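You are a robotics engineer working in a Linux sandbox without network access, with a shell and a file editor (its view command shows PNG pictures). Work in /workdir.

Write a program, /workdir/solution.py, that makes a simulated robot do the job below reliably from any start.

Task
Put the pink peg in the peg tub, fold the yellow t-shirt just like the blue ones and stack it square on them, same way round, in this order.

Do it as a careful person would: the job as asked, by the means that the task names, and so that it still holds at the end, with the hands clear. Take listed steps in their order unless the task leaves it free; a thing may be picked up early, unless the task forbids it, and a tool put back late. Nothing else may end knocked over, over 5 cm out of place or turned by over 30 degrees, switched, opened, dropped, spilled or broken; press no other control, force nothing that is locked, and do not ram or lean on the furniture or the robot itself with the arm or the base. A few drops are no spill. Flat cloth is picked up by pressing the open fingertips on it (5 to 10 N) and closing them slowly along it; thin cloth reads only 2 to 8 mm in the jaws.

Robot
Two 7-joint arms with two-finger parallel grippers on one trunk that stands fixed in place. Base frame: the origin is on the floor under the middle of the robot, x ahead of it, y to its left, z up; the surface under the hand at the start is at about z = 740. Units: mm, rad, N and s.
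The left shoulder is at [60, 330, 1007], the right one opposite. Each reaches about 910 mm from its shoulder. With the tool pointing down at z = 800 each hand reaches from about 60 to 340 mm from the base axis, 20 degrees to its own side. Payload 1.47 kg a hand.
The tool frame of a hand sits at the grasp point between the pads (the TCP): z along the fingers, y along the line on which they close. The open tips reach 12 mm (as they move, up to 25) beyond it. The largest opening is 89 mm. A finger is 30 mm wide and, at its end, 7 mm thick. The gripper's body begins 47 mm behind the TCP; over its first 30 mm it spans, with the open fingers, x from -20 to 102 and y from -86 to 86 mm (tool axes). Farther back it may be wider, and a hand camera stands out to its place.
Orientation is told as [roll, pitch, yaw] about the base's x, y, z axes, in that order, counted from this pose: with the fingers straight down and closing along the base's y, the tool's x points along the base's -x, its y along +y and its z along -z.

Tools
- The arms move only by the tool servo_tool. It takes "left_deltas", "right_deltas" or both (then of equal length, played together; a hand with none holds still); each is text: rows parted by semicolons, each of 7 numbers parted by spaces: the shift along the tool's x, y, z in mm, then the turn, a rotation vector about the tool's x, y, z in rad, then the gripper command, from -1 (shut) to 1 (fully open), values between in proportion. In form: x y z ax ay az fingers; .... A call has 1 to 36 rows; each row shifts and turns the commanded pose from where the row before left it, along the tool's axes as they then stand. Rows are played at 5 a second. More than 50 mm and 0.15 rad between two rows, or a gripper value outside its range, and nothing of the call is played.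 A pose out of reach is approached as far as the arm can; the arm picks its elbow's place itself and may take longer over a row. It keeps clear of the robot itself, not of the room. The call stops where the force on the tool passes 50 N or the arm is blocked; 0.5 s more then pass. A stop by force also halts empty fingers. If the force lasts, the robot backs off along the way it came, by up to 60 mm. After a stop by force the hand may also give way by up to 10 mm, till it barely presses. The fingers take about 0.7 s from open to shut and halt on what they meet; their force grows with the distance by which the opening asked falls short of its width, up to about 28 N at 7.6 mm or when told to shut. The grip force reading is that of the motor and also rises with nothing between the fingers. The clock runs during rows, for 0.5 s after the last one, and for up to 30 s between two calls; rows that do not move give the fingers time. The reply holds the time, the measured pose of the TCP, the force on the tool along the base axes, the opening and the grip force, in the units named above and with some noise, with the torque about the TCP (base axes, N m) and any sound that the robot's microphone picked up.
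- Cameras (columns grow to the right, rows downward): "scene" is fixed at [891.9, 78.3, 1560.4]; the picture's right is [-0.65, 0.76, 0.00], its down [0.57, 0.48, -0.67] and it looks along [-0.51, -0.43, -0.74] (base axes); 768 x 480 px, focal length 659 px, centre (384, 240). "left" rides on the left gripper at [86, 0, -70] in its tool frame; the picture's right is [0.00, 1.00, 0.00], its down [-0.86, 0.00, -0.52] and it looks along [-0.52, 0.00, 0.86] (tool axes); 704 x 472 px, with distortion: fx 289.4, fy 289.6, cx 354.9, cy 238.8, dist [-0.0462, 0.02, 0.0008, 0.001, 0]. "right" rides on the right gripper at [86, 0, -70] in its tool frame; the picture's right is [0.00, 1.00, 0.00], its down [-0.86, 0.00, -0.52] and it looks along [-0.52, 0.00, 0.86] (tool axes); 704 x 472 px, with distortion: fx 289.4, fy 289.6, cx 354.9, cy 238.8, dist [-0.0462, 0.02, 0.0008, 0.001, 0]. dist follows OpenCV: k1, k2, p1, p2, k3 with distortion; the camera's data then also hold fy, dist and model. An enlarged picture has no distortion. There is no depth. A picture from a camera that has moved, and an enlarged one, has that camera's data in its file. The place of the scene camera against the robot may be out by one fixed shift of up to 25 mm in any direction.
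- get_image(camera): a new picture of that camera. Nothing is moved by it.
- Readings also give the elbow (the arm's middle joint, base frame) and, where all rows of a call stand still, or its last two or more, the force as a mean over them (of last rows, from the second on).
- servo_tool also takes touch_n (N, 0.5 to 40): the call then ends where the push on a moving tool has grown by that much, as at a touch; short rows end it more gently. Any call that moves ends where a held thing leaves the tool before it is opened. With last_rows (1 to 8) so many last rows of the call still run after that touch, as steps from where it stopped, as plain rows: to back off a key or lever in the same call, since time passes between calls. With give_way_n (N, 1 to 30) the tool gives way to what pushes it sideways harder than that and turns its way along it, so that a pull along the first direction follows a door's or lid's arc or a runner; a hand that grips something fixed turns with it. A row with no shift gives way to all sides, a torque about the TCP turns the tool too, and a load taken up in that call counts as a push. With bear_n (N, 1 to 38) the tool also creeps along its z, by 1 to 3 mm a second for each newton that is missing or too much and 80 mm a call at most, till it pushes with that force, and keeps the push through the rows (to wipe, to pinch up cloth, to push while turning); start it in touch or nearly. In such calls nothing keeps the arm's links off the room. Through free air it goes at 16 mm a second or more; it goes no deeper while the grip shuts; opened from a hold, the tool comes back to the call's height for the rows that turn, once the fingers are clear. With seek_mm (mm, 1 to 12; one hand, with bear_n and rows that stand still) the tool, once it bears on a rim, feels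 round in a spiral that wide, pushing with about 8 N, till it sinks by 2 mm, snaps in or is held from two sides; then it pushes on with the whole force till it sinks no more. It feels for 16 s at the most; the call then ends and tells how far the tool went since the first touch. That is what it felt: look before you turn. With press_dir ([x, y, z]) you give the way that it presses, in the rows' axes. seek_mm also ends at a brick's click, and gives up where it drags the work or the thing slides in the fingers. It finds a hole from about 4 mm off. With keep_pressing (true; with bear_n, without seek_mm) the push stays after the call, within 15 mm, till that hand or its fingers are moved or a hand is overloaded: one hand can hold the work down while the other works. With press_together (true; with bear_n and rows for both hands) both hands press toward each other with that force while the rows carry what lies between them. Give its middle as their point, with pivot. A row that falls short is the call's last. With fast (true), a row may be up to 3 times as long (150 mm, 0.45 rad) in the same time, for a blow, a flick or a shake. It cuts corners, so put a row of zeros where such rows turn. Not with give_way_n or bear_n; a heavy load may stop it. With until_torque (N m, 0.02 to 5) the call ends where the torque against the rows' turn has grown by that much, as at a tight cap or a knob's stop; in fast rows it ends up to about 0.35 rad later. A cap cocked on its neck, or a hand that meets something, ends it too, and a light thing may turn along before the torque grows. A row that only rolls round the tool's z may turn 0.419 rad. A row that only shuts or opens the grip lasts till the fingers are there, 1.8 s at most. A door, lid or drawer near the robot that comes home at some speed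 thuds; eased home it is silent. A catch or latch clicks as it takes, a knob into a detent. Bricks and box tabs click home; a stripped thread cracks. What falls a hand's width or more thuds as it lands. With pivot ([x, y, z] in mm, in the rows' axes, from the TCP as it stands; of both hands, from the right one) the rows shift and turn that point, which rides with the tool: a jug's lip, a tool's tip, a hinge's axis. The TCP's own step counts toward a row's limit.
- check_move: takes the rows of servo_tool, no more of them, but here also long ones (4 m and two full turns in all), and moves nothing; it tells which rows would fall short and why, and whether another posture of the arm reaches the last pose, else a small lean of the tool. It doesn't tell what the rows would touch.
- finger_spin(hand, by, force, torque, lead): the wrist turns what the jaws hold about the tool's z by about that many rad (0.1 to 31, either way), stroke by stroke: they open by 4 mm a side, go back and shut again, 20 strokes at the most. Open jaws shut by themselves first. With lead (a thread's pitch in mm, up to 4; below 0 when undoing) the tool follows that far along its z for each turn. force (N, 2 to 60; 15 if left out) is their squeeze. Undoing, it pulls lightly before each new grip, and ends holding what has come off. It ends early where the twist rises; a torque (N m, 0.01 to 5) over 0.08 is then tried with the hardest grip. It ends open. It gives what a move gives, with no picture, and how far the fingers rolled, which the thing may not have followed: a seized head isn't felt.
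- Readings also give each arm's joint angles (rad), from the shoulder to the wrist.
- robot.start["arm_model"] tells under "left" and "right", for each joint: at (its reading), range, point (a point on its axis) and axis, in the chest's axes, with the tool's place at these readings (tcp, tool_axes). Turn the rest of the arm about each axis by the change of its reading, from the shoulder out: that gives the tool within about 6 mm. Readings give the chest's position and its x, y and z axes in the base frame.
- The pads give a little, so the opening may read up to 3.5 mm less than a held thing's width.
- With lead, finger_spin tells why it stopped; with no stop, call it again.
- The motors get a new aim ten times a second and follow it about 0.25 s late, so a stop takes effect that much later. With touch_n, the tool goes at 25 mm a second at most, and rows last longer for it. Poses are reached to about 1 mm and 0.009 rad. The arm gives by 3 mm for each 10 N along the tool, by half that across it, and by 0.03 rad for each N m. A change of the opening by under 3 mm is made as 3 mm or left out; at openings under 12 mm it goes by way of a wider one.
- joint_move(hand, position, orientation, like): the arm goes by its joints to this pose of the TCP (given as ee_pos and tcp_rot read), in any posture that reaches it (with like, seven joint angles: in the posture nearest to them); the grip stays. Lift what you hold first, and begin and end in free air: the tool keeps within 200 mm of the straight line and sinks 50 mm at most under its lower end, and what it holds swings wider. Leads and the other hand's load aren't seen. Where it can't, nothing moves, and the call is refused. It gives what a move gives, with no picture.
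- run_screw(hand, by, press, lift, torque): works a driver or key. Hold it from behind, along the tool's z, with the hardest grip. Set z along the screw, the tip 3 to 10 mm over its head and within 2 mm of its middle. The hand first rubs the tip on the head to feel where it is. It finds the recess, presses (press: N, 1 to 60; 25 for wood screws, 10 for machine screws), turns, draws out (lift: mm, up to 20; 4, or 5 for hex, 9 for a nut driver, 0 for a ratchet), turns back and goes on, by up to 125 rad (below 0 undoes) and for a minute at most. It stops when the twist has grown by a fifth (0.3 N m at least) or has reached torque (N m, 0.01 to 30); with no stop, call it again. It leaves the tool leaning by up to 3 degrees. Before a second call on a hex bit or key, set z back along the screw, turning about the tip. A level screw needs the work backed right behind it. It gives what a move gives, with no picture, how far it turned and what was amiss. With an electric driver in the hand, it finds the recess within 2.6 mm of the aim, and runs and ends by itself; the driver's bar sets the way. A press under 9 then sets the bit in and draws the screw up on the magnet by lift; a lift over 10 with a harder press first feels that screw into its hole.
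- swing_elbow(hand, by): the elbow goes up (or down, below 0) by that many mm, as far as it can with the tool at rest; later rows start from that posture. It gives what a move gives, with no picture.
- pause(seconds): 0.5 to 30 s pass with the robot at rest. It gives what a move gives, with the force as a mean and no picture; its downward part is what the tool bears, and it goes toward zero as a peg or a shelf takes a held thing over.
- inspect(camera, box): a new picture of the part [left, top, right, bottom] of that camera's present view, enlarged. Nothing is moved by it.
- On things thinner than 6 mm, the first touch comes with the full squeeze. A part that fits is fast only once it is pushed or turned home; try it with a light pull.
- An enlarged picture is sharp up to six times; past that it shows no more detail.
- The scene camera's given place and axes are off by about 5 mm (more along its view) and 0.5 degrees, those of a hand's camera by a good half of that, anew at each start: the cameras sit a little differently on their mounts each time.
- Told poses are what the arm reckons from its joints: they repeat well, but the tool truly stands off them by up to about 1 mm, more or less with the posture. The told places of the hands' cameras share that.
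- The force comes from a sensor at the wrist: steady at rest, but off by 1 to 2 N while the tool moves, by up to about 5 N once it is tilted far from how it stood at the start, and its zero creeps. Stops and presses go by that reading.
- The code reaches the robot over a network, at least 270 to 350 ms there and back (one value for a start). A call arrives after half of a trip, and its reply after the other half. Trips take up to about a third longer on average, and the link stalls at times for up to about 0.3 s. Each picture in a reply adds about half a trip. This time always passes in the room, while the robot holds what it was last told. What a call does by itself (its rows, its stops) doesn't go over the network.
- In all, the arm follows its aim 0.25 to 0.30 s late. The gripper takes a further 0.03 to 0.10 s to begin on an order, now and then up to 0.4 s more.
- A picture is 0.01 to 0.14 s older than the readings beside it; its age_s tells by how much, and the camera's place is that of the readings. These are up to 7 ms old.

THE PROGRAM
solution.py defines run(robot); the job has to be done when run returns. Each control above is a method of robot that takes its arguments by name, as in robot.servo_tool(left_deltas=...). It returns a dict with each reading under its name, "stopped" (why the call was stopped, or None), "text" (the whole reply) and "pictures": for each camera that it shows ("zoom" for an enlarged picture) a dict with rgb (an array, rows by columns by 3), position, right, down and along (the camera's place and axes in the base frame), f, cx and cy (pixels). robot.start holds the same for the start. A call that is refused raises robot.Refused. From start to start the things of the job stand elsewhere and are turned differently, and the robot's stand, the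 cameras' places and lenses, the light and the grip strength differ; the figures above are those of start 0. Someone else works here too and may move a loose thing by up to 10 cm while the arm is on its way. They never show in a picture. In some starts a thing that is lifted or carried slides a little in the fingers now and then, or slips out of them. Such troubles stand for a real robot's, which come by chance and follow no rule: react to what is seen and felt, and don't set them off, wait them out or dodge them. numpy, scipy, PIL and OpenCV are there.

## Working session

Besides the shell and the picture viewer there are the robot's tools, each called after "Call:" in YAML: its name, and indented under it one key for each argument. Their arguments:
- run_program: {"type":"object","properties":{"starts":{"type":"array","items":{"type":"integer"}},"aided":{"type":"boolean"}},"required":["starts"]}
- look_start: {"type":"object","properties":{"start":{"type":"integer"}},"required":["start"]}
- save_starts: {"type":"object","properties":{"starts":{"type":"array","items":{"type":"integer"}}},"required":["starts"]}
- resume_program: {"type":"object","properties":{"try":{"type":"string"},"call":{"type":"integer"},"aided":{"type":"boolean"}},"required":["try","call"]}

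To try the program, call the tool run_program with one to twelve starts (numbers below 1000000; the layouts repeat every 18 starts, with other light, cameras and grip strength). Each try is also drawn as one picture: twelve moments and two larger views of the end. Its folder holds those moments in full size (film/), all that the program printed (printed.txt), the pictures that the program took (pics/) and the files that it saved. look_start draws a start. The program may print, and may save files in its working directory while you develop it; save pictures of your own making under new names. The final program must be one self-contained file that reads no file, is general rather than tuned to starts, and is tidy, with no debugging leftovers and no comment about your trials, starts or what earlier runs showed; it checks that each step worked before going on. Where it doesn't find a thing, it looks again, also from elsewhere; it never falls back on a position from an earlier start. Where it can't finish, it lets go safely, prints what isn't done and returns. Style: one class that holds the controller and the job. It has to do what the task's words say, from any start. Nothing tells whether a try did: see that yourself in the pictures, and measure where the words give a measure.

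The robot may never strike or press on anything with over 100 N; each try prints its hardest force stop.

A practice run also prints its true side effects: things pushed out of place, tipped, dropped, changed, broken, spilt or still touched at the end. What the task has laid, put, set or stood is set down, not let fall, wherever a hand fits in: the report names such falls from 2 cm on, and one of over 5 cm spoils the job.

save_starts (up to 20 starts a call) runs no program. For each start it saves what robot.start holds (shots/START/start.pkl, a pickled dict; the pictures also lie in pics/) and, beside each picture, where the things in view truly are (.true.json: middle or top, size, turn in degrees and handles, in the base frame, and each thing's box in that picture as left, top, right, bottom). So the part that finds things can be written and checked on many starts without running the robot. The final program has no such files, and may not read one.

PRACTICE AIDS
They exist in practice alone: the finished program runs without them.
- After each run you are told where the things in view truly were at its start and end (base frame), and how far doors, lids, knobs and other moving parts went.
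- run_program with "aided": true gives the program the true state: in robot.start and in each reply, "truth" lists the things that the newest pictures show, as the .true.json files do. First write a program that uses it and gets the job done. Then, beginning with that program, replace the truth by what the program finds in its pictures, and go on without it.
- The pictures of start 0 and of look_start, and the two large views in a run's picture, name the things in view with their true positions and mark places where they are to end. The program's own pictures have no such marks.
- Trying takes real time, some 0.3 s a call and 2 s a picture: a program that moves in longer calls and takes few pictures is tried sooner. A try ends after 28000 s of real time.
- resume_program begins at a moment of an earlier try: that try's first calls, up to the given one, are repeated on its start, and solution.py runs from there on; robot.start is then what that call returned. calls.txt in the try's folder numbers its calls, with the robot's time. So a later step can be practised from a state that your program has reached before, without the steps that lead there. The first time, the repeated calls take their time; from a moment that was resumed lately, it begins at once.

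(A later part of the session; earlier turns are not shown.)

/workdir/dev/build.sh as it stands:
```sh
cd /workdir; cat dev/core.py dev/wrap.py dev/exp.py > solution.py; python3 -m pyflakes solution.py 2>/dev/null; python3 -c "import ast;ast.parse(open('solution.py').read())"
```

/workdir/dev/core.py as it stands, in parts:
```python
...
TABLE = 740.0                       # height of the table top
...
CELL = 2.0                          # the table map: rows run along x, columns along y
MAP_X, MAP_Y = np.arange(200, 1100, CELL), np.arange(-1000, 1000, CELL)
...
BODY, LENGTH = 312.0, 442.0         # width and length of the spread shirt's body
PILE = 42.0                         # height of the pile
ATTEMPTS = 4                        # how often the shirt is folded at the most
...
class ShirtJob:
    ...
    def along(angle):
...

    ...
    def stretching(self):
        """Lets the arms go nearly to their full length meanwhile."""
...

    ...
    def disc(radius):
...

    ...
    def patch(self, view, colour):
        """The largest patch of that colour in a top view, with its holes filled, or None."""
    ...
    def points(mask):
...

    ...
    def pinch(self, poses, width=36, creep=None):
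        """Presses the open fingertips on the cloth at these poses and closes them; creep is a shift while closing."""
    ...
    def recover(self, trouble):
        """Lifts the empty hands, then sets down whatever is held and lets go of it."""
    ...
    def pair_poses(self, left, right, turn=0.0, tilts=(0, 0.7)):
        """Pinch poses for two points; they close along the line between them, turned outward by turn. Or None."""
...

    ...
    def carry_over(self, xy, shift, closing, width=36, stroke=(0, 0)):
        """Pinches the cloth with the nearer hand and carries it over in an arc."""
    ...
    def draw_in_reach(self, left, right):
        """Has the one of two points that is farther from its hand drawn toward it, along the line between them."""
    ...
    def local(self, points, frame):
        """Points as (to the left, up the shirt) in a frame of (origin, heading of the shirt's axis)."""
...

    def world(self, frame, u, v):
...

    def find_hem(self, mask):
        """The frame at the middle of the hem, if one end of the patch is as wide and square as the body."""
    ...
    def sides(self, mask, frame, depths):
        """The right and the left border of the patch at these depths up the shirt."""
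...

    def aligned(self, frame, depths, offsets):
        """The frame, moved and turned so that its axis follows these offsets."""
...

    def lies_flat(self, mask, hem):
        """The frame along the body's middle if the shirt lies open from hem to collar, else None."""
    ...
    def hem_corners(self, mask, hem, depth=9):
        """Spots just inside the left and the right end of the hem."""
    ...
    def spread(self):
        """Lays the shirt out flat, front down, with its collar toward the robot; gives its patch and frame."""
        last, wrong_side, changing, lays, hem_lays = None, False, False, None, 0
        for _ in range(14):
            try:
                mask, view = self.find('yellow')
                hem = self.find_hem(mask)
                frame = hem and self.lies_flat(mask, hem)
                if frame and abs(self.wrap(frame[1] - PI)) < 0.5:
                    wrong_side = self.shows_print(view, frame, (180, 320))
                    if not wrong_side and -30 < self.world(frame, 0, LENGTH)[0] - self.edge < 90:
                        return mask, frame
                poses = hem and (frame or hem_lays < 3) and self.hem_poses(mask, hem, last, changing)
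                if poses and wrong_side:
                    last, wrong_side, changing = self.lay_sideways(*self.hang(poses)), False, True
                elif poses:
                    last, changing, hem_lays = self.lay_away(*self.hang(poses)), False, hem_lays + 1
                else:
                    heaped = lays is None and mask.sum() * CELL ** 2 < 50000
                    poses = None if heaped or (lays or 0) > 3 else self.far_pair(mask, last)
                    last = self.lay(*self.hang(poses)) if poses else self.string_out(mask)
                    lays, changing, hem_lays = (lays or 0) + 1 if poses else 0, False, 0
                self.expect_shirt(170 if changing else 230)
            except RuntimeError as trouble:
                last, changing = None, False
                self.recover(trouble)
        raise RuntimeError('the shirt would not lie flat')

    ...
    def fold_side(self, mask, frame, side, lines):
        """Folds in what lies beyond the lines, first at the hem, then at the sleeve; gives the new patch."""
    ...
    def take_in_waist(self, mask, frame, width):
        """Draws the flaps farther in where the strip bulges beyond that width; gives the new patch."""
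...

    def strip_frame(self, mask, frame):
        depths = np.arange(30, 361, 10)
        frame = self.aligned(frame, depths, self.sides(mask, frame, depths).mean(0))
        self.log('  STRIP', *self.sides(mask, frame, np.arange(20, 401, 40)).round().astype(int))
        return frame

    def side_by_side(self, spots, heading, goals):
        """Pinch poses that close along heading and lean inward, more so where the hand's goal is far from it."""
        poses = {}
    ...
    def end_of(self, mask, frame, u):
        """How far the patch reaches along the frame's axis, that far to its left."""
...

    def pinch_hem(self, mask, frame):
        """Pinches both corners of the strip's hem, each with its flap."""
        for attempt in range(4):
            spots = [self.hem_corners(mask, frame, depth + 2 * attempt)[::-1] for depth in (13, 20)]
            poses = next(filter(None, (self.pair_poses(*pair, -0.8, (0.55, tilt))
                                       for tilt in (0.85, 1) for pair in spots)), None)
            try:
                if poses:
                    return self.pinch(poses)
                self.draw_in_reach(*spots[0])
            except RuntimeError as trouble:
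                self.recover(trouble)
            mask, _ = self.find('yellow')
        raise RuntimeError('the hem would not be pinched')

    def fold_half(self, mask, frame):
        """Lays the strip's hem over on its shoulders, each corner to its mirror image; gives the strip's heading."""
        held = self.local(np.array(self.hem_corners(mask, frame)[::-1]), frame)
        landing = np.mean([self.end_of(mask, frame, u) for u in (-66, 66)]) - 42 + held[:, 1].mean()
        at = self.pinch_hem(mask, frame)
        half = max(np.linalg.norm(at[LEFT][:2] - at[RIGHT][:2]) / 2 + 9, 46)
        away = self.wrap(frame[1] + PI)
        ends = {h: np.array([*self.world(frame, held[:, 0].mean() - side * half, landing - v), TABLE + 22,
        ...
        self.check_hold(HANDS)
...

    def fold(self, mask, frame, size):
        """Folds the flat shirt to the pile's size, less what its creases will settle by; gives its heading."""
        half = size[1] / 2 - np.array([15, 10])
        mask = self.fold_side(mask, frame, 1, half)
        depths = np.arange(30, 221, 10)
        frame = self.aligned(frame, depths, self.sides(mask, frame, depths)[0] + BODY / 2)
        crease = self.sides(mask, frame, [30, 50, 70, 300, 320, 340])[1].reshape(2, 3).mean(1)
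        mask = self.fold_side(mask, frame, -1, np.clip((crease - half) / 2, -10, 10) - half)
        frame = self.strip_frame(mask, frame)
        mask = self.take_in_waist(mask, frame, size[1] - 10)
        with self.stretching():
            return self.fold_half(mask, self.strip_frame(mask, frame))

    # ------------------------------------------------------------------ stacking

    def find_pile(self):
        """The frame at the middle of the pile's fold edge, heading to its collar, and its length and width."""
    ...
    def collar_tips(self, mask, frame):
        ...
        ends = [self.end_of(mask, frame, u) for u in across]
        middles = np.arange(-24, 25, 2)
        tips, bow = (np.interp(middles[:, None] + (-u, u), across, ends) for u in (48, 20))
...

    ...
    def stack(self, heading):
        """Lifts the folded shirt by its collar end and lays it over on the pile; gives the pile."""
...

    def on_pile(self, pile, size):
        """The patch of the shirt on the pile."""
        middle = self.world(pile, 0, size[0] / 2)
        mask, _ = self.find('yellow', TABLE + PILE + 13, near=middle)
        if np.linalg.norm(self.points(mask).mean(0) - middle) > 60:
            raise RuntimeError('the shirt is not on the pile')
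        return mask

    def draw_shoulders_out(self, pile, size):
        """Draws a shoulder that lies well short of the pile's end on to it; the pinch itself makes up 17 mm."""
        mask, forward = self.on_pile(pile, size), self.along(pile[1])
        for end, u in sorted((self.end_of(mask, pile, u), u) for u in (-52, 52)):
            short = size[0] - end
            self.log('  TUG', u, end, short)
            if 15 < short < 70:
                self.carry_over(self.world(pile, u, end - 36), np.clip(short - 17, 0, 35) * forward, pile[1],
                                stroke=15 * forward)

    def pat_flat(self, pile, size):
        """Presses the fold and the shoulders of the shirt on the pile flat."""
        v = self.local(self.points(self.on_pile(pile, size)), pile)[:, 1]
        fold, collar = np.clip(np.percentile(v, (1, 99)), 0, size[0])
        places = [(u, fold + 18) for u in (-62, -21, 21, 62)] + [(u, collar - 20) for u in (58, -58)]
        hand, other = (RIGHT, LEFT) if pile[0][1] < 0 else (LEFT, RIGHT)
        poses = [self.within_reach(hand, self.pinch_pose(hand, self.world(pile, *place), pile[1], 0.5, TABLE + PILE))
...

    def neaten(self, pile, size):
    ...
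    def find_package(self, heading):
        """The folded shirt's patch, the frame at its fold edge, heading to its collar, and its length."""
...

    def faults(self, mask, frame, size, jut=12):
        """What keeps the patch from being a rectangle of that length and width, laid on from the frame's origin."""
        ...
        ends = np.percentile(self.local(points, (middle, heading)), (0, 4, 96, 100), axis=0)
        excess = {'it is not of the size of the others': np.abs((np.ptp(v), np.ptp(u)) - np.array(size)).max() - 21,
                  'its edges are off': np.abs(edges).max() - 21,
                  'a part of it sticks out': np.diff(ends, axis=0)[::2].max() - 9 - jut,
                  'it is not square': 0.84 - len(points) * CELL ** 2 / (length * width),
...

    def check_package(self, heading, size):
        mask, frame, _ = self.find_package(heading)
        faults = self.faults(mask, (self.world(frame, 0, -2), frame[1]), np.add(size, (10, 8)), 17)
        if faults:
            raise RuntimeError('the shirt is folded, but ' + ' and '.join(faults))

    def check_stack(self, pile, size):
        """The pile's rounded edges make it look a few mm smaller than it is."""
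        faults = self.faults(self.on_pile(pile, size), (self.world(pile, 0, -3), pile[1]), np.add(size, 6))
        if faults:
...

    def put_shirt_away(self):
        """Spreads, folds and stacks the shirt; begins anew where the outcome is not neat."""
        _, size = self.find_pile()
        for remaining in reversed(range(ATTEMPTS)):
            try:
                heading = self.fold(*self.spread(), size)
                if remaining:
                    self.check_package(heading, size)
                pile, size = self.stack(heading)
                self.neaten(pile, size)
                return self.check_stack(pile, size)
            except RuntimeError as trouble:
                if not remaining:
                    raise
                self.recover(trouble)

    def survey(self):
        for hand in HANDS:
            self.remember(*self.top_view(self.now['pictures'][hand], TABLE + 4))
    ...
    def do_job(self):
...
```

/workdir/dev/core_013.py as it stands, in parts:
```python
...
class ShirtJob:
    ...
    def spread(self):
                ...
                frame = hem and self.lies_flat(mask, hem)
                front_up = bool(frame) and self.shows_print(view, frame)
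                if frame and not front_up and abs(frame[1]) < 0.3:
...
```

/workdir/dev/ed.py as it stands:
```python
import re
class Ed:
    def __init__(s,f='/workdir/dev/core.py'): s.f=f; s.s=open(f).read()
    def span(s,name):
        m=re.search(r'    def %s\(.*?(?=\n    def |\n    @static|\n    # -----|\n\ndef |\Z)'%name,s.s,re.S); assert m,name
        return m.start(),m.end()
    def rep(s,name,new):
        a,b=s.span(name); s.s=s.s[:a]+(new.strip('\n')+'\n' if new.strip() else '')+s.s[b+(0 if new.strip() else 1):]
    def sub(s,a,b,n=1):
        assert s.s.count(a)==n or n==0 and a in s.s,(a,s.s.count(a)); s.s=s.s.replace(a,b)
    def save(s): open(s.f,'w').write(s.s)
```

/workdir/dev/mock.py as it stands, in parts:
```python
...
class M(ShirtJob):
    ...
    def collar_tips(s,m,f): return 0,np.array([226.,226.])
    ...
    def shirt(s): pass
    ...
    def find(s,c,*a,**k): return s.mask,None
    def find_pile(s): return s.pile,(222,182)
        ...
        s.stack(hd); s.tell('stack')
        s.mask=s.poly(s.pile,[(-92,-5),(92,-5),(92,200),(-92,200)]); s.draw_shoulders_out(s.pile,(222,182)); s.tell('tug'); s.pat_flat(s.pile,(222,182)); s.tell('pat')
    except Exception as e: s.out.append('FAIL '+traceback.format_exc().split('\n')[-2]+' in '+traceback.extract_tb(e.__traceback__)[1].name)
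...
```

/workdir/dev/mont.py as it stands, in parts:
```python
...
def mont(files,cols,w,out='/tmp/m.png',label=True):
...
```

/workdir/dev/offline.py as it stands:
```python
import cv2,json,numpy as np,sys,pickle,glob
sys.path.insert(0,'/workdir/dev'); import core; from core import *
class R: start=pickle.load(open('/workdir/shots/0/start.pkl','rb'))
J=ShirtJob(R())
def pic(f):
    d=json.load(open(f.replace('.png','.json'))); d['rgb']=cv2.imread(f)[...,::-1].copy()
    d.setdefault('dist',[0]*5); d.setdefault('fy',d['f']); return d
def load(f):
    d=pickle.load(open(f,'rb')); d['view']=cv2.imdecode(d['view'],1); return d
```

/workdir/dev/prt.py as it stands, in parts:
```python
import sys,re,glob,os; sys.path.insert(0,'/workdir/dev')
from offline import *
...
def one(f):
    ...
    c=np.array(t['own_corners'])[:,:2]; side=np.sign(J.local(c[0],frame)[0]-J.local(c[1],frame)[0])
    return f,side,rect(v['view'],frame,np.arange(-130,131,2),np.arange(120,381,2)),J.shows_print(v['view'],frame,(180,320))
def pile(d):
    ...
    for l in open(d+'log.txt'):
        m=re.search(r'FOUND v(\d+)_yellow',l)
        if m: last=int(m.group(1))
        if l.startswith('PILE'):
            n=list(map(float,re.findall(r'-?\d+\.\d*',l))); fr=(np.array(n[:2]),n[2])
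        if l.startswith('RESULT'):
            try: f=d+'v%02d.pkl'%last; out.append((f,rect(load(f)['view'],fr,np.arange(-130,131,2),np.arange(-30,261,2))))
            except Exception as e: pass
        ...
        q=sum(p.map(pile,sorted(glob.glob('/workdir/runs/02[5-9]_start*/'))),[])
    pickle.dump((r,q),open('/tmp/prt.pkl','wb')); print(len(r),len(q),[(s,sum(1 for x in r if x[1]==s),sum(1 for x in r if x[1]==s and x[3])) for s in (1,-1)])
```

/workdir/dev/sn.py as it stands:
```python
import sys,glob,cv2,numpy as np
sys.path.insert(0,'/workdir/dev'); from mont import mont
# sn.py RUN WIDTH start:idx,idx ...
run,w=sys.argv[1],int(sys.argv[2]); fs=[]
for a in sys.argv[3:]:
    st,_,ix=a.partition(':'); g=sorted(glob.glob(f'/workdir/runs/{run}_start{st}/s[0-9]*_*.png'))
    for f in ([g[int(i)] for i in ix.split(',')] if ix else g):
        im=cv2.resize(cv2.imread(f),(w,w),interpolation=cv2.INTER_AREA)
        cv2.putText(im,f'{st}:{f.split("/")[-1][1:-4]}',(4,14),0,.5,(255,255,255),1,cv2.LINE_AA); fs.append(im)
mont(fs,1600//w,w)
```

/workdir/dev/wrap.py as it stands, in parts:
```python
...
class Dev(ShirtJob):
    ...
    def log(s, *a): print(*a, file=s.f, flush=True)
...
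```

View /tmp/m.png

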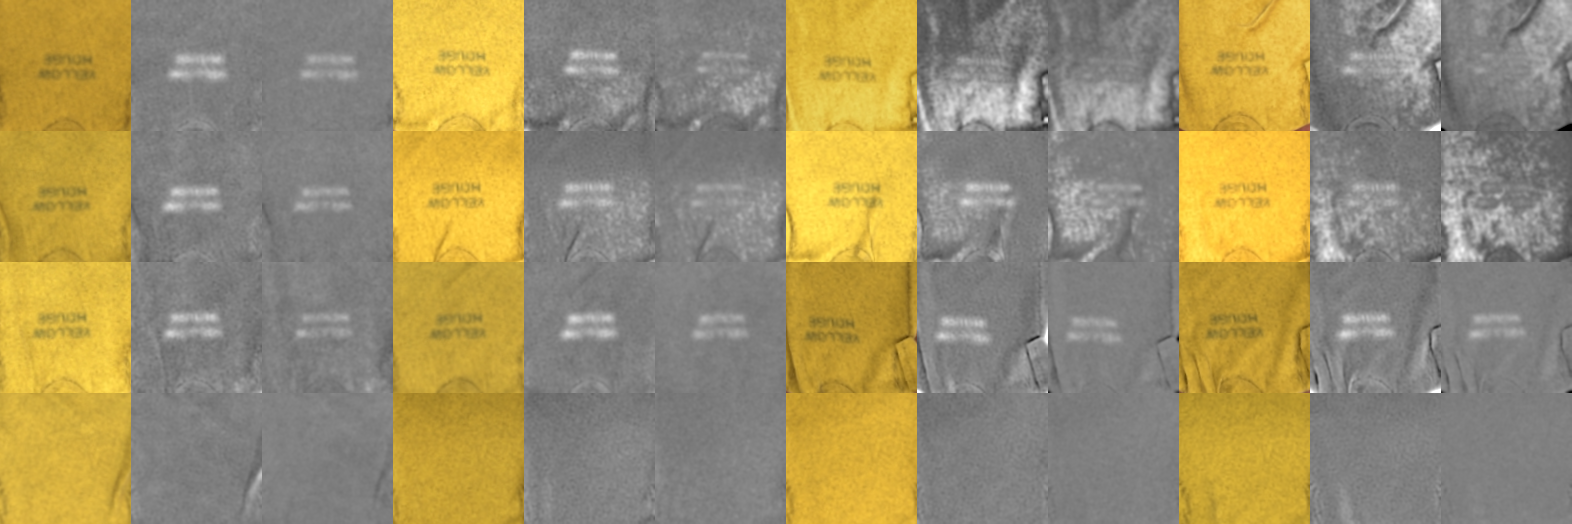

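```bash
cd /workdir && cat > dev/prt2.py <<'EOF'
import pickle,cv2,numpy as np,sys
sys.path.insert(0,'/workdir/dev'); from mont import mont
r,q=pickle.load(open('/tmp/prt.pkl','rb'))
def score(im,rows,cols,two,ch=1):
    best=-1
    for slant in (-0.15,0,0.15):
        M=np.float32([[1,0,0],[slant,1,-slant*65]])
        g=np.log(cv2.warpAffine(im[...,ch].astype(np.float32),M,im.shape[1::-1],borderMode=cv2.BORDER_REPLICATE)+1)
        bar=cv2.blur(g,(40,5)); gap=cv2.blur(g,(40,3))
        sh=lambda a,k:np.roll(a,-k,0)
        if two: s=np.minimum.reduce([sh(gap,-17),gap,sh(gap,17)])-np.maximum(sh(bar,-8),sh(bar,8))
        else: s=np.minimum(sh(gap,-8),sh(gap,8))-bar
        best=max(best,s[rows[0]:rows[1],cols[0]:cols[1]].max())
    return round(float(best),3)
for two in (1,0):
    print('two',two,'front',sorted(score(x[2],(40,90),(30,101),two) for x in r if x[1]==1),'back',sorted(score(x[2],(40,90),(30,101),two) for x in r if x[1]==-1)[-8:])
s=sorted((score(x[1],(24,70),(48,83),0),x[0][15:17]+':'+x[0][23:26],i) for i,x in enumerate(q))
print([x[:2] for x in s])
fs=[]
for sc,n,i in s[:48]:
    im=q[i][1][::-1,::-1,::-1].copy(); cv2.putText(im,f'{n} {sc}',(2,10),0,.35,(255,255,255),1); fs.append(im)
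mont(fs,12,131)
EOF
python3 dev/prt2.py
```

```text
two 1 front [0.092, 0.1, 0.107, 0.113, 0.114, 0.114, 0.114, 0.115, 0.116, 0.122, 0.122, 0.122] back [0.014, 0.015, 0.015, 0.015, 0.016, 0.016, 0.016, 0.02]
two 0 front [0.131, 0.134, 0.135, 0.136, 0.136, 0.136, 0.137, 0.139, 0.139, 0.145, 0.15, 0.151] back [0.03, 0.031, 0.032, 0.037, 0.037, 0.039, 0.041, 0.122]
[(0.071, '28:155'), (0.074, '29:182'), (0.081, '28:155'), (0.082, '25:87/'), (0.083, '27:61/'), (0.091, '27:139'), (0.092, '29:188'), (0.099, '28:155'), (0.102, '29:189'), (0.104, '27:126'), (0.104, '28:154'), (0.104, '29:184'), (0.104, '29:190'), (0.105, '28:154'), (0.106, '29:184'), (0.106, '29:185'), (0.109, '26:95/'), (0.109, '28:151'), (0.109, '29:189'), (0.109, '29:196'), (0.111, '29:187'), (0.113, '29:185'), (0.113, '29:187'), (0.113, '29:193'), (0.113, '29:193'), (0.115, '29:185'), (0.116, '28:180'), (0.116, '29:184'), (0.118, '29:190'), (0.12, '28:149'), (0.12, '29:190'), (0.121, '27:126'), (0.121, '29:193'), (0.122, '27:136'), (0.122, '28:151'), (0.123, '29:198'), (0.126, '28:159'), (0.126, '28:160'), (0.126, '28:162'), (0.127, '28:160'), (0.129, '26:123'), (0.129, '26:91/'), (0.129, '26:96/'), (0.129, '28:149'), (0.129, '29:187'), (0.13, '26:124'), (0.13, '28:147'), (0.131, '27:132'), (0.131, '29:186'), (0.132, '29:198'), (0.133, '29:198'), (0.135, '28:151'), (0.135, '29:182'), (0.136, '28:162'), (0.136, '29:190'), (0.138, '29:196'), (0.139, '28:180'), (0.139, '29:190'), (0.139, '29:196'), (0.14, '28:160'), (0.141, '27:143'), (0.141, '28:180'), (0.141, '29:190'), (0.143, '26:94/'), (0.143, '28:162'), (0.143, '29:195'), (0.144, '26:90/'), (0.144, '28:149'), (0.146, '27:130'), (0.147, '27:141'), (0.147, '28:148'), (0.147, '29:189'), (0.148, '27:136'), (0.148, '29:195'), (0.149, '27:131'), (0.15, '25:88/'),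 (0.151, '27:61/'), (0.152, '25:82/'), (0.152, '27:127'), (0.153, '29:186'), (0.154, '29:182'), (0.154, '29:182'), (0.155, '29:182'), (0.156, '26:93/'), (0.157, '28:145'), (0.157, '28:147'), (0.157, '28:159'), (0.161, '25:73/'), (0.161, '28:159'), (0.161, '29:182'), (0.161, '29:195'), (0.162, '26:121'), (0.162, '26:137'), (0.163, '29:186'), (0.163, '29:188'), (0.164, '29:188'), (0.168, '25:78/'), (0.169, '28:145'), (0.17, '28:154'), (0.174, '25:75/'), (0.175, '28:147'), (0.175, '28:148'), (0.18, '28:145'), (0.184, '28:148'), (0.197, '27:132'), (0.198, '25:76/'), (0.261, '25:83/'), (0.272, '25:77/'), (0.382, '25:85/'), (0.445, '25:72/')]
```

View /tmp/m.png

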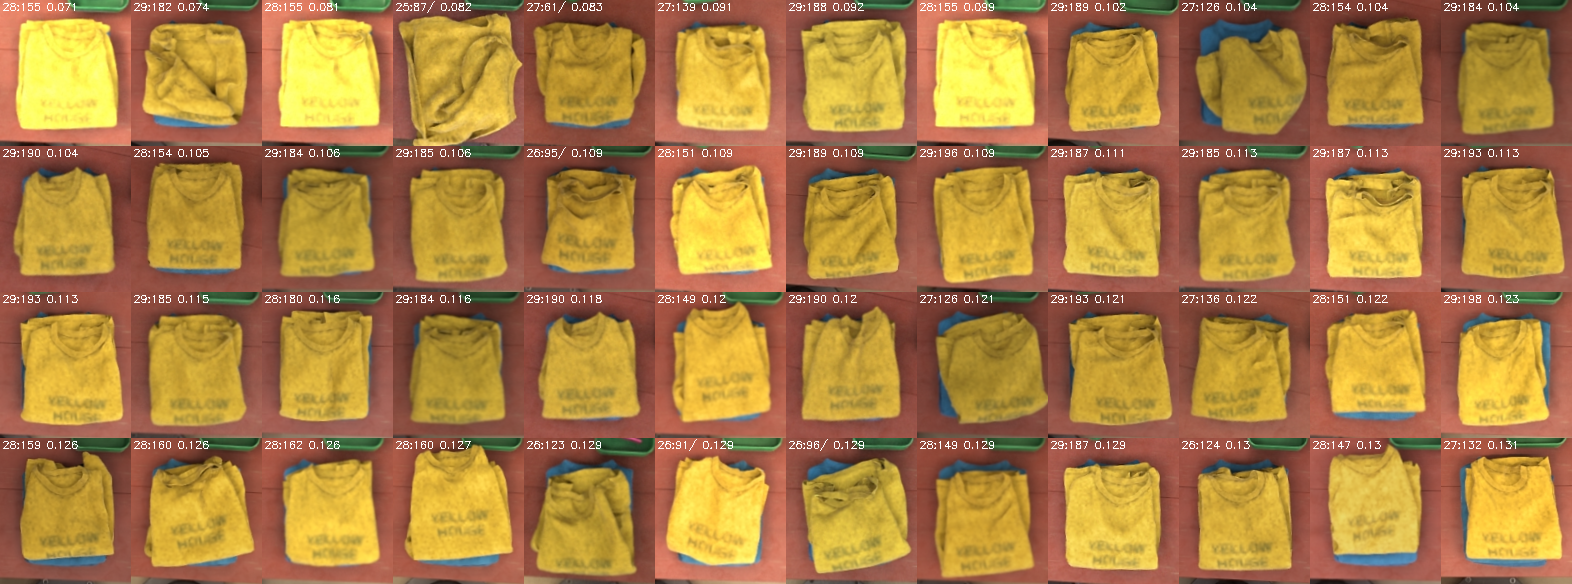

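```bash
cd /workdir && cat > dev/prt3.py <<'EOF'
import pickle,cv2,numpy as np,sys
sys.path.insert(0,'/workdir/dev'); from mont import mont
r,q=pickle.load(open('/tmp/prt.pkl','rb'))
def score(im):
    g=np.log(cv2.GaussianBlur(im[...,1].astype(np.float32),(0,0),1.2)+1)
    bh=cv2.morphologyEx(g,cv2.MORPH_BLACKHAT,cv2.getStructuringElement(cv2.MORPH_ELLIPSE,(13,13)))
    v0,v1,w=80,120,55
    return round(float(np.percentile(bh[(v0+30)//2:(v1+30)//2,65-w//2:66+w//2],97)),3)
s=sorted(((score(x[1]),x[0][15:17]+':'+x[0][23:26],i) for i,x in enumerate(q)),reverse=True)
print([x[0] for x in s])
fs=[]
for sc,n,i in s[:48]:
    im=q[i][1][::-1,::-1,::-1].copy(); cv2.putText(im,f'{n} {sc}',(2,10),0,.35,(255,255,255),1); fs.append(im)
mont(fs,12,131)
EOF
python3 dev/prt3.py
```

```text
[0.505, 0.431, 0.42, 0.403, 0.394, 0.368, 0.337, 0.336, 0.318, 0.314, 0.297, 0.292, 0.288, 0.288, 0.263, 0.259, 0.228, 0.225, 0.213, 0.207, 0.197, 0.184, 0.18, 0.18, 0.179, 0.177, 0.168, 0.166, 0.164, 0.161, 0.159, 0.157, 0.156, 0.153, 0.148, 0.147, 0.144, 0.144, 0.142, 0.14, 0.14, 0.136, 0.128, 0.126, 0.125, 0.12, 0.119, 0.115, 0.114, 0.11, 0.109, 0.105, 0.104, 0.103, 0.101, 0.098, 0.096, 0.095, 0.095, 0.094, 0.089, 0.089, 0.088, 0.085, 0.085, 0.084, 0.083, 0.081, 0.08, 0.079, 0.078, 0.077, 0.076, 0.076, 0.075, 0.074, 0.074, 0.074, 0.072, 0.069, 0.069, 0.069, 0.068, 0.068, 0.067, 0.066, 0.065, 0.063, 0.063, 0.063, 0.063, 0.063, 0.063, 0.062, 0.061, 0.061, 0.061, 0.061, 0.06, 0.058, 0.056, 0.055, 0.055, 0.055, 0.054, 0.051, 0.043, 0.042, 0.042, 0.041]
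```

View /tmp/m.png

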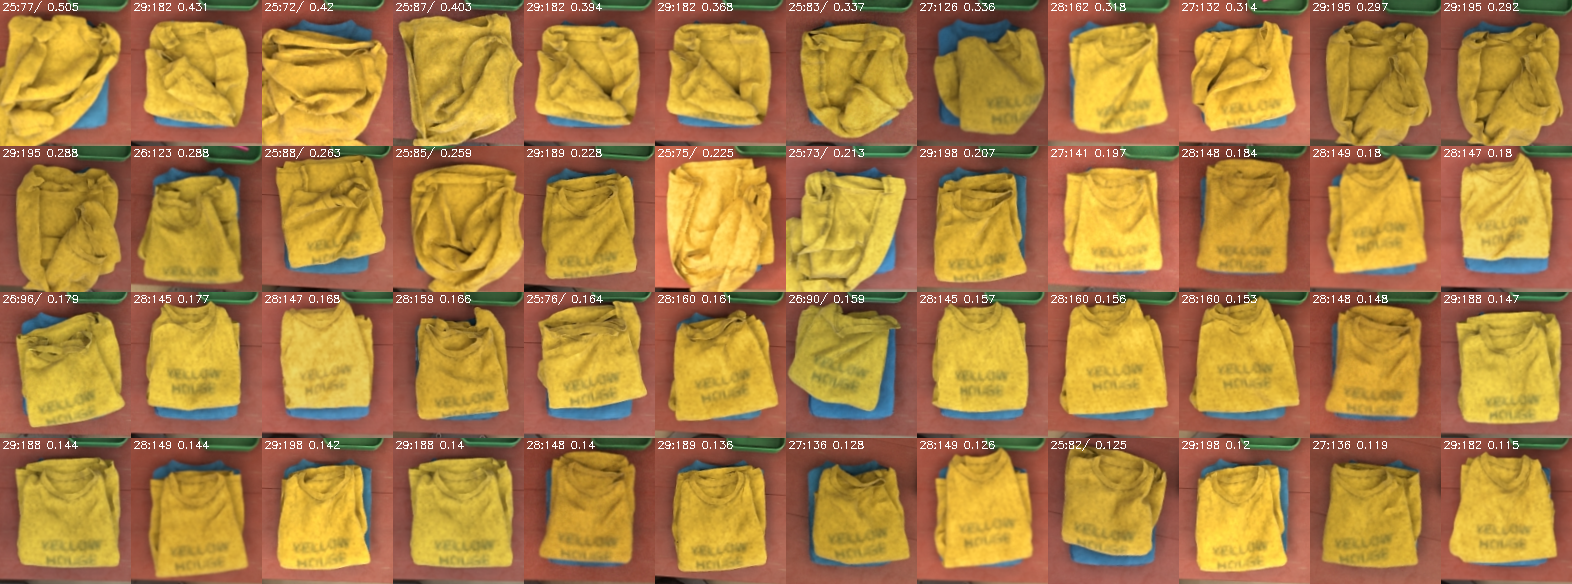

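```bash
cd /workdir && python3 dev/sn.py 029 400 184:2,3 185:3 186:3 187:3 188:3 189:3 190:3 193:3 196:3 198:3 182:3
```

```text
(no output)
```

View /tmp/m.png

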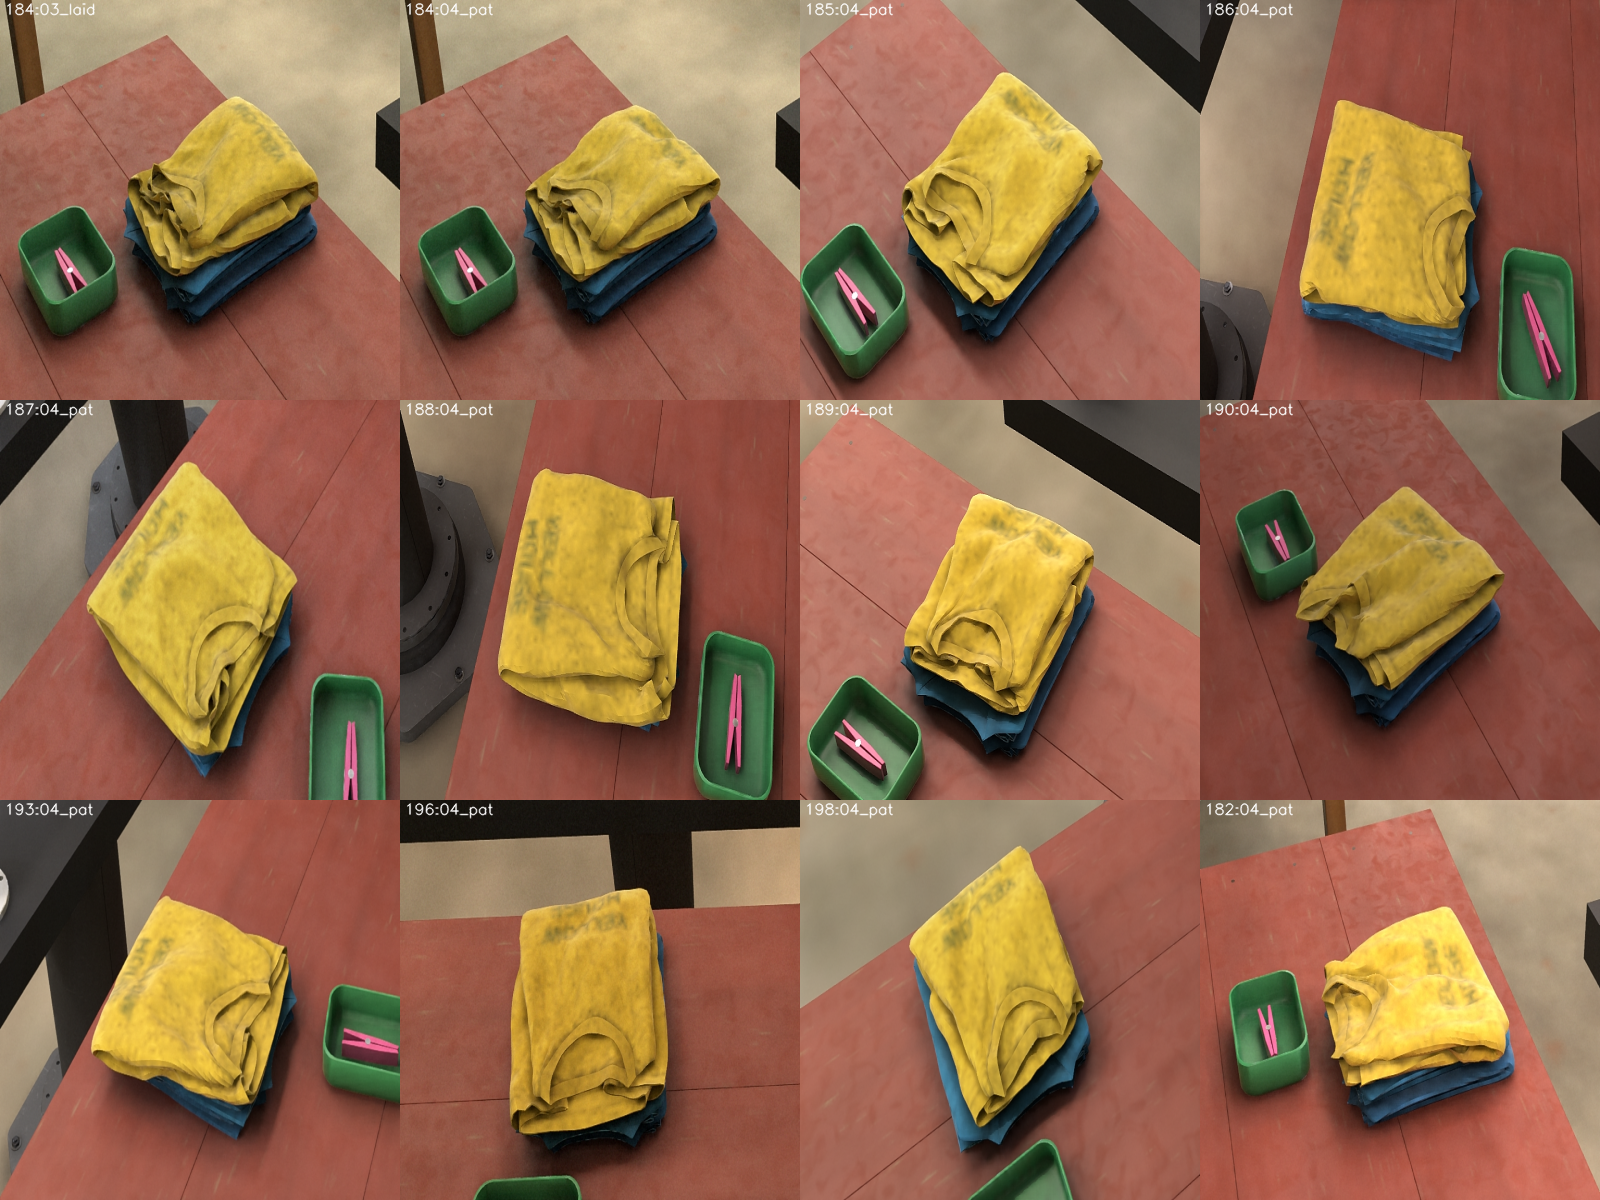

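```bash
cd /workdir && cat > /tmp/e3.py <<'EOF'
import sys; sys.path.insert(0,'/workdir/dev')
from ed import Ed
e=Ed()
e.rep('shows_print','''
    def shading(self, view, frame, half_width, depths):
        """The log brightness of a part of the view: rows run along the frame's axis, columns across it."""
        u, v = np.meshgrid(np.arange(-half_width, half_width + 1, CELL), np.arange(*depths, CELL))
        cells = ((self.world(frame, u[..., None], v[..., None]) - (MAP_X[0], MAP_Y[0])) / CELL).astype(np.float32)
        return np.log1p(cv2.remap(view[..., 1].astype(np.float32), cells[..., 1], cells[..., 0], cv2.INTER_LINEAR))

    def shows_print(self, view, frame):
        """Whether the chest of the spread shirt shows the two dark lines of its print."""
        chest = self.world(frame, 0, 250)
        for slant in (0, -0.15, 0.15):
            shade = self.shading(view, (chest, frame[1] + slant), 110, (-90, 90))
            lines, gaps = cv2.blur(shade, (40, 5))[:, 20:-20], cv2.blur(shade, (40, 3))[:, 20:-20]
            lighter = np.minimum.reduce([gaps[:-34], gaps[17:-17], gaps[34:]])
            if (lighter - np.maximum(lines[9:-25], lines[25:-9])).max() > 0.05:
                return True
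        return False
''')
e.sub("self.shows_print(view, frame, (180, 320))","self.shows_print(view, frame)")
e.sub("for _ in range(14):","for _ in range(16):")
e.rep('strip_frame','''
    def strip_frame(self, mask, frame):
        depths = np.arange(40, 351, 10)
        for _ in range(2):
            frame = self.aligned(frame, depths, self.sides(mask, frame, depths).mean(0))
        self.log('  STRIP', *self.sides(mask, frame, np.arange(20, 401, 40)).round().astype(int))
        return frame
''')
e.rep('pinch_hem','''
    def pinch_hem(self, mask, frame):
        """Pinches both corners of the strip's hem, each with its flap; gives the poses, the patch and its frame."""
        for attempt in range(5):
            frame = self.strip_frame(mask, frame)
            spots = [self.hem_corners(mask, frame, depth + 2 * attempt)[::-1] for depth in (13, 20)]
            poses = next(filter(None, (self.pair_poses(*pair, -0.8, (0.55, tilt))
                                       for tilt in (0.85, 1) for pair in spots)), None)
            try:
                if poses:
                    return self.pinch(poses), mask, frame
                self.draw_in_reach(*spots[0])
            except RuntimeError as trouble:
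                self.recover(trouble)
            mask, _ = self.find('yellow')
        raise RuntimeError('the hem would not be pinched')
''')
e.sub("""        held = self.local(np.array(self.hem_corners(mask, frame)[::-1]), frame)
        landing = np.mean([self.end_of(mask, frame, u) for u in (-66, 66)]) - 42 + held[:, 1].mean()
        at = self.pinch_hem(mask, frame)
""","""        at, mask, frame = self.pinch_hem(mask, frame)
        held = self.local(np.array(self.hem_corners(mask, frame)[::-1]), frame)
        landing = np.mean([self.end_of(mask, frame, u) for u in (-66, 66)]) - 42 + held[:, 1].mean()
""")
e.rep('fold','''
    def fold(self, mask, frame, size):
        """Folds the flat shirt to the pile's size, less what its creases will settle by; gives its heading."""
        half = size[1] / 2 - np.array([15, 11])
        collar = np.clip(0.8 * self.collar_tips(mask, frame)[0], -15, 15)
        self.log('  COLLAR', collar)
        mask = self.fold_side(mask, frame, 1, collar + half)
        depths = np.arange(30, 221, 10)
        frame = self.aligned(frame, depths, self.sides(mask, frame, depths)[0] + BODY / 2 + collar)
        crease = self.sides(mask, frame, [30, 50, 70, 300, 320, 340])[1].reshape(2, 3).mean(1)
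        mask = self.fold_side(mask, frame, -1, np.clip((crease - half) / 2, -10, 10) - half)
        frame = self.strip_frame(mask, frame)
        mask = self.take_in_waist(mask, frame, size[1] - 10)
        with self.stretching():
            return self.fold_half(mask, frame)
''')
e.sub("middles = np.arange(-24, 25, 2)","middles = np.arange(-26, 27, 2)")
e.rep('on_pile','''
    def on_pile(self, pile, size):
        """The patch of the shirt on the pile, and the view."""
        middle = self.world(pile, 0, size[0] / 2)
        mask, view = self.find('yellow', TABLE + PILE + 13, near=middle)
        if np.linalg.norm(self.points(mask).mean(0) - middle) > 60:
            raise RuntimeError('the shirt is not on the pile')
        return mask, view
''')
e.rep('draw_shoulders_out','''
    def draw_shoulders_out(self, pile, size):
        """Draws each shoulder that lies well short of the pile's end on to it; the pinch itself makes up 20 mm."""
        shoulders, forward = [-58, 58], self.along(pile[1])
        while shoulders:
            mask, _ = self.on_pile(pile, size)
            end, u = min((self.end_of(mask, pile, u), u) for u in shoulders)
            short = size[0] - end
            self.log('  TUG', u, end, short)
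            if not 15 < short < 70:
                return
            shoulders.remove(u)
            self.carry_over(self.world(pile, u, end - 38), np.clip(short - 20, 0, 35) * forward, pile[1],
                            stroke=12 * forward)
''')
e.sub("self.points(self.on_pile(pile, size)), pile)","self.points(self.on_pile(pile, size)[0]), pile)")
e.sub("""        places = [(u, fold + 18) for u in (-62, -21, 21, 62)] + [(u, collar - 20) for u in (58, -58)]
""","""        rows = [(fold + 18, (-62, -21, 21, 62)), (fold + 64, (48, 0, -48)), (collar - 20, (-58, 58))]
        places = [(u, v) for v, row in rows for u in row]
""")
e.sub("Presses the fold and the shoulders of the shirt on the pile flat.","Presses the fold, the chest and the shoulders of the shirt on the pile flat.")
e.sub("def faults(self, mask, frame, size, jut=12):","def faults(self, mask, frame, size, slack):")
e.sub(".max() - 21,\n                  'its",".max() - 21 - slack,\n                  'its")
e.sub("np.abs(edges).max() - 21,","np.abs(edges).max() - 21 - slack,")
e.sub("- 9 - jut,","- 21 - slack,")
e.rep('check_package','''
    def check_package(self, heading, size):
        mask, frame, _ = self.find_package(heading)
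        faults = self.faults(mask, (self.world(frame, 0, -2), frame[1]), np.add(size, (6, 6)), 3)
        if abs(self.collar_tips(mask, frame)[0]) > 24:
            faults.append('its collar is off the middle')
        if faults:
            raise RuntimeError('the shirt is folded, but ' + ' and '.join(faults))
''')
e.rep('check_stack','''
    def check_stack(self, pile, size, slack):
        """The pile's rounded edges make it look a few mm smaller than it is."""
        mask, view = self.on_pile(pile, size)
        faults = self.faults(mask, (self.world(pile, 0, -3), pile[1]), np.add(size, 6), slack)
        chest = cv2.GaussianBlur(self.shading(view, pile, 75, (60, 140)), (0, 0), 1.2)
        creases = np.percentile(cv2.morphologyEx(chest, cv2.MORPH_BLACKHAT, self.disc(6))[10:-10, 10:-10], 97)
        self.log('  CREASES', creases)
        if creases > 0.21:
            faults.append('it is rumpled')
        if faults:
            raise RuntimeError('the shirt is on the pile, but ' + ' and '.join(faults))
''')
e.rep('put_shirt_away','''
    def put_shirt_away(self):
        """Spreads, folds and stacks the shirt; begins anew where the outcome is not neat."""
        _, size = self.find_pile()
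        for attempt in range(ATTEMPTS):
            last = attempt == ATTEMPTS - 1
            try:
                heading = self.fold(*self.spread(), size)
                if not last:
                    self.check_package(heading, size)
                pile, size = self.stack(heading)
                self.neaten(pile, size)
                return self.check_stack(pile, size, slack=attempt)
            except RuntimeError as trouble:
                if last:
                    raise
                self.recover(trouble)
''')
e.save()
EOF
python3 /tmp/e3.py; python3 dev/mock.py | cut -c1-180; cat > /tmp/t.py <<'EOF'
import sys,re,glob; sys.path.insert(0,'/workdir/dev')
from offline import *
r,q=pickle.load(open('/tmp/prt.pkl','rb'))
ok=0
for f,side,_,_ in r:
    v=load(f); mask=J.patch(v['view'],'yellow'); frame=J.lies_flat(mask,J.find_hem(mask))
    ok+= J.shows_print(v['view'],frame)==(side==1)
print(ok,len(r))
J.log=lambda *a:print(*a,end=' ')
for d in sorted(glob.glob('/workdir/runs/029_start*/')):
    for l in open(d+'log.txt'):
        m=re.search(r'FOUND v(\d+)_yellow',l)
        if m: last=int(m.group(1))
        if l.startswith('PILE'):
            n=list(map(float,re.findall(r'-?\d+\.\d*',l))); fr=(np.array(n[:2]),n[2]); size=n[3:5]
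        if l.startswith('RESULT pat'):
            v=load(d+'v%02d.pkl'%last); J.on_pile=lambda *a:(J.patch(v['view'],'yellow'),v['view'])
            try: J.check_stack(fr,size,0); print(d[-4:],'ok')
            except RuntimeError as e: print(d[-4:],e)
    f=sorted(glob.glob(d+'pics/*.png'))
EOF
python3 /tmp/t.py
```

```text
0 y0 th0.00 | lay 0.10/0.10 low0 | sides 0.20/0.20 low0 | d741/742 | half 0.55/0.55 low0 | LETGO [ 4.963e+02 -4.537e+02  8.315e+02  1.600e+00  3.000e-01 -9.000e-01] | stack 1.11/0.
1 y32 th0.00 | lay 0.05/0.10 low0 | sides 0.15/0.29 low0 | d731/753 | half 0.55/0.55 low0 | stack 0.54/0.33 low0 | tug 0.00/0.00 low0 | pat 0.00/0.00 low0
3 y158 th0.00 | lay 0.00/0.30 low0 | sides 0.25/0.00 low0 | d702/810 | half 0.55/0.55 low0 | stack 0.33/0.33 low0 | tug 0.00/0.00 low0 | pat 0.00/0.00 low0
4 y0 th0.00 | lay 0.10/0.10 low0 | sides 0.20/0.20 low0 | d741/742 | half 0.55/0.55 low0 | stack 0.86/0.33 low0 | tug 0.00/0.00 low0 | pat 0.00/0.00 low0
5 y182 th-0.25 | lay 0.40/0.25 low0 | sides 0.40/0.62 low0 | d791/806 | half 0.55/0.55 low0 | stack 0.33/0.33 low0 | tug 0.00/0.00 low0 | pat 0.00/0.00 low0
6 y282 th-0.30 | lay 0.30/0.30 low0 | sides 0.30/0.00 low0 | d762/826 | half 0.55/0.55 low0 | stack 0.33/0.33 low0 | tug 0.00/0.00 low0 | pat 0.00/0.00 low0
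7 y80 th-0.05 | lay 0.25/0.35 low0 | sides 0.35/0.59 low0 | d779/810 | half 0.55/0.55 low0 | stack 0.54/0.33 low0 | tug 0.00/0.00 low0 | pat 0.00/0.00 low0
8 y82 th-0.10 | lay 0.50/0.45 low0 | sides 0.60/0.75 low0 | d823/834 | half 0.60/0.65 low0 | stack 0.65/0.33 low0 | tug 0.00/0.00 low0 | pat 0.00/0.00 low0
10 y66 th0.00 | lay 0.05/0.15 low0 | sides 0.10/0.34 low0 | d721/767 | half 0.55/0.55 low0 | stack 0.61/0.33 low0 | tug 0.00/0.00 low0 | pat 0.00/0.00 low0
11 y232 th-0.15 | lay 0.10/0.25 low0 | sides 0.20/0.00 low0 | d719/812 | half 0.55/0.55 low0 | stack 0.33/0.33 low0 | tug 0.00/0.00 low0 | pat 0.00/0.00 low0
15 y388 th-0.30 | lay 0.30/0.55 low0 | sides 0.35/0.00 low0 | d755/885 | half 0.55/1.00 low0 | stack 0.33/0.33 low0 | tug 0.00/0.00 low0 | pat 0.00/0.00 low0
16 y332 th-0.30 | lay 0.15/0.25 low0 | sides 0.15/0.00 low0 | d721/823 | half 0.55/0.55 low0 | stack 0.33/0.33 low0 | tug 0.00/0.00 low0 | pat 0.00/0.00 low0
102 102
  FAULTS [5.16, -1.59, 1.08, 0.01, -0.24] fill 0.83   CREASES 0.11694102 182/ the shirt is on the pile, but it is not of the size of the others and a part of it sticks out and it is not square
  FAULTS [0.55, -9.47, -4.63, -0.06, 0.03] fill 0.9   CREASES 0.43210045 182/ the shirt is on the pile, but it is not of the size of the others and it lies askew and it is rumpled
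  FAULTS [-17.0, -12.0, -3.76, -0.06, -0.12] fill 0.9   CREASES 0.05479103 184/ ok
  FAULTS [-13.63, -12.24, -8.39, -0.09, -0.19] fill 0.93   CREASES 0.062500015 185/ ok
  FAULTS [-2.18, -8.14, -5.0, -0.09, -0.19] fill 0.93   CREASES 0.06343063 186/ ok
  FAULTS [-7.26, -7.65, -8.32, -0.1, -0.2] fill 0.94   CREASES 0.08951602 187/ ok
  FAULTS [-2.38, -7.34, -8.19, -0.1, -0.2] fill 0.94   CREASES 0.14707291 188/ ok
  FAULTS [-8.87, -5.46, -7.33, -0.08, -0.17] fill 0.92   CREASES 0.12912697 189/ ok
  FAULTS [-9.8, -14.51, 4.55, -0.03, -0.15] fill 0.87   CREASES 0.09270755 190/ the shirt is on the pile, but a part of it sticks out
  FAULTS [-6.73, -11.31, 0.34, -0.03, -0.19] fill 0.87   CREASES 0.060627252 190/ the shirt is on the pile, but a part of it sticks out
  FAULTS [-6.16, -0.75, -5.38, -0.07, -0.22] fill 0.91   CREASES 0.05828832 193/ ok
  FAULTS [16.46, 17.3, 1.18, -0.01, -0.18] fill 0.85   CREASES 0.29018813 195/ the shirt is on the pile, but it is not of the size of the others and its edges are off and a part of it sticks out and it is rumpled
  FAULTS [-6.68, -10.68, -8.55, -0.1, -0.06] fill 0.94   CREASES 0.066516265 196/ ok
  FAULTS [-7.51, -3.93, -6.61, -0.06, -0.07] fill 0.9   CREASES 0.12028448 198/ ok
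```

```bash
cd /workdir && cat > dev/exp.py <<'EOF'
import sys
ATTEMPTS = 1
class Exp(Dev):
    def spread(s):
        flat = super().spread(); s.log('FLAT', s.n, flat[1]); return flat
    def find_pile(s):
        p = super().find_pile(); s.log('PILE', *p); return p
    def stack(s, heading):
        try: s.check_package(heading, (222, 181))
        except RuntimeError as e: s.log('  WOULD REDO', e)
        return super().stack(heading)
    def on_pile(s, pile, size):
        r = super().on_pile(pile, size); name = sys._getframe(1).f_code.co_name[:4]
        s.log('RESULT', name, s.shirt())
        if name == 'chec': s.snap(name, [*s.world(pile, 0, 115), 790])
        return r
    def snap(s, name, *a):
        if name == 'chec': super().snap(name, *a)
def run(robot):
    s = Exp(robot)
    try:
        s.do_job()
    except Exception:
        s.log('CRASH', traceback.format_exc())
EOF
sh dev/build.sh; cp dev/core.py dev/core_030.py
```

```text
(no output)
```

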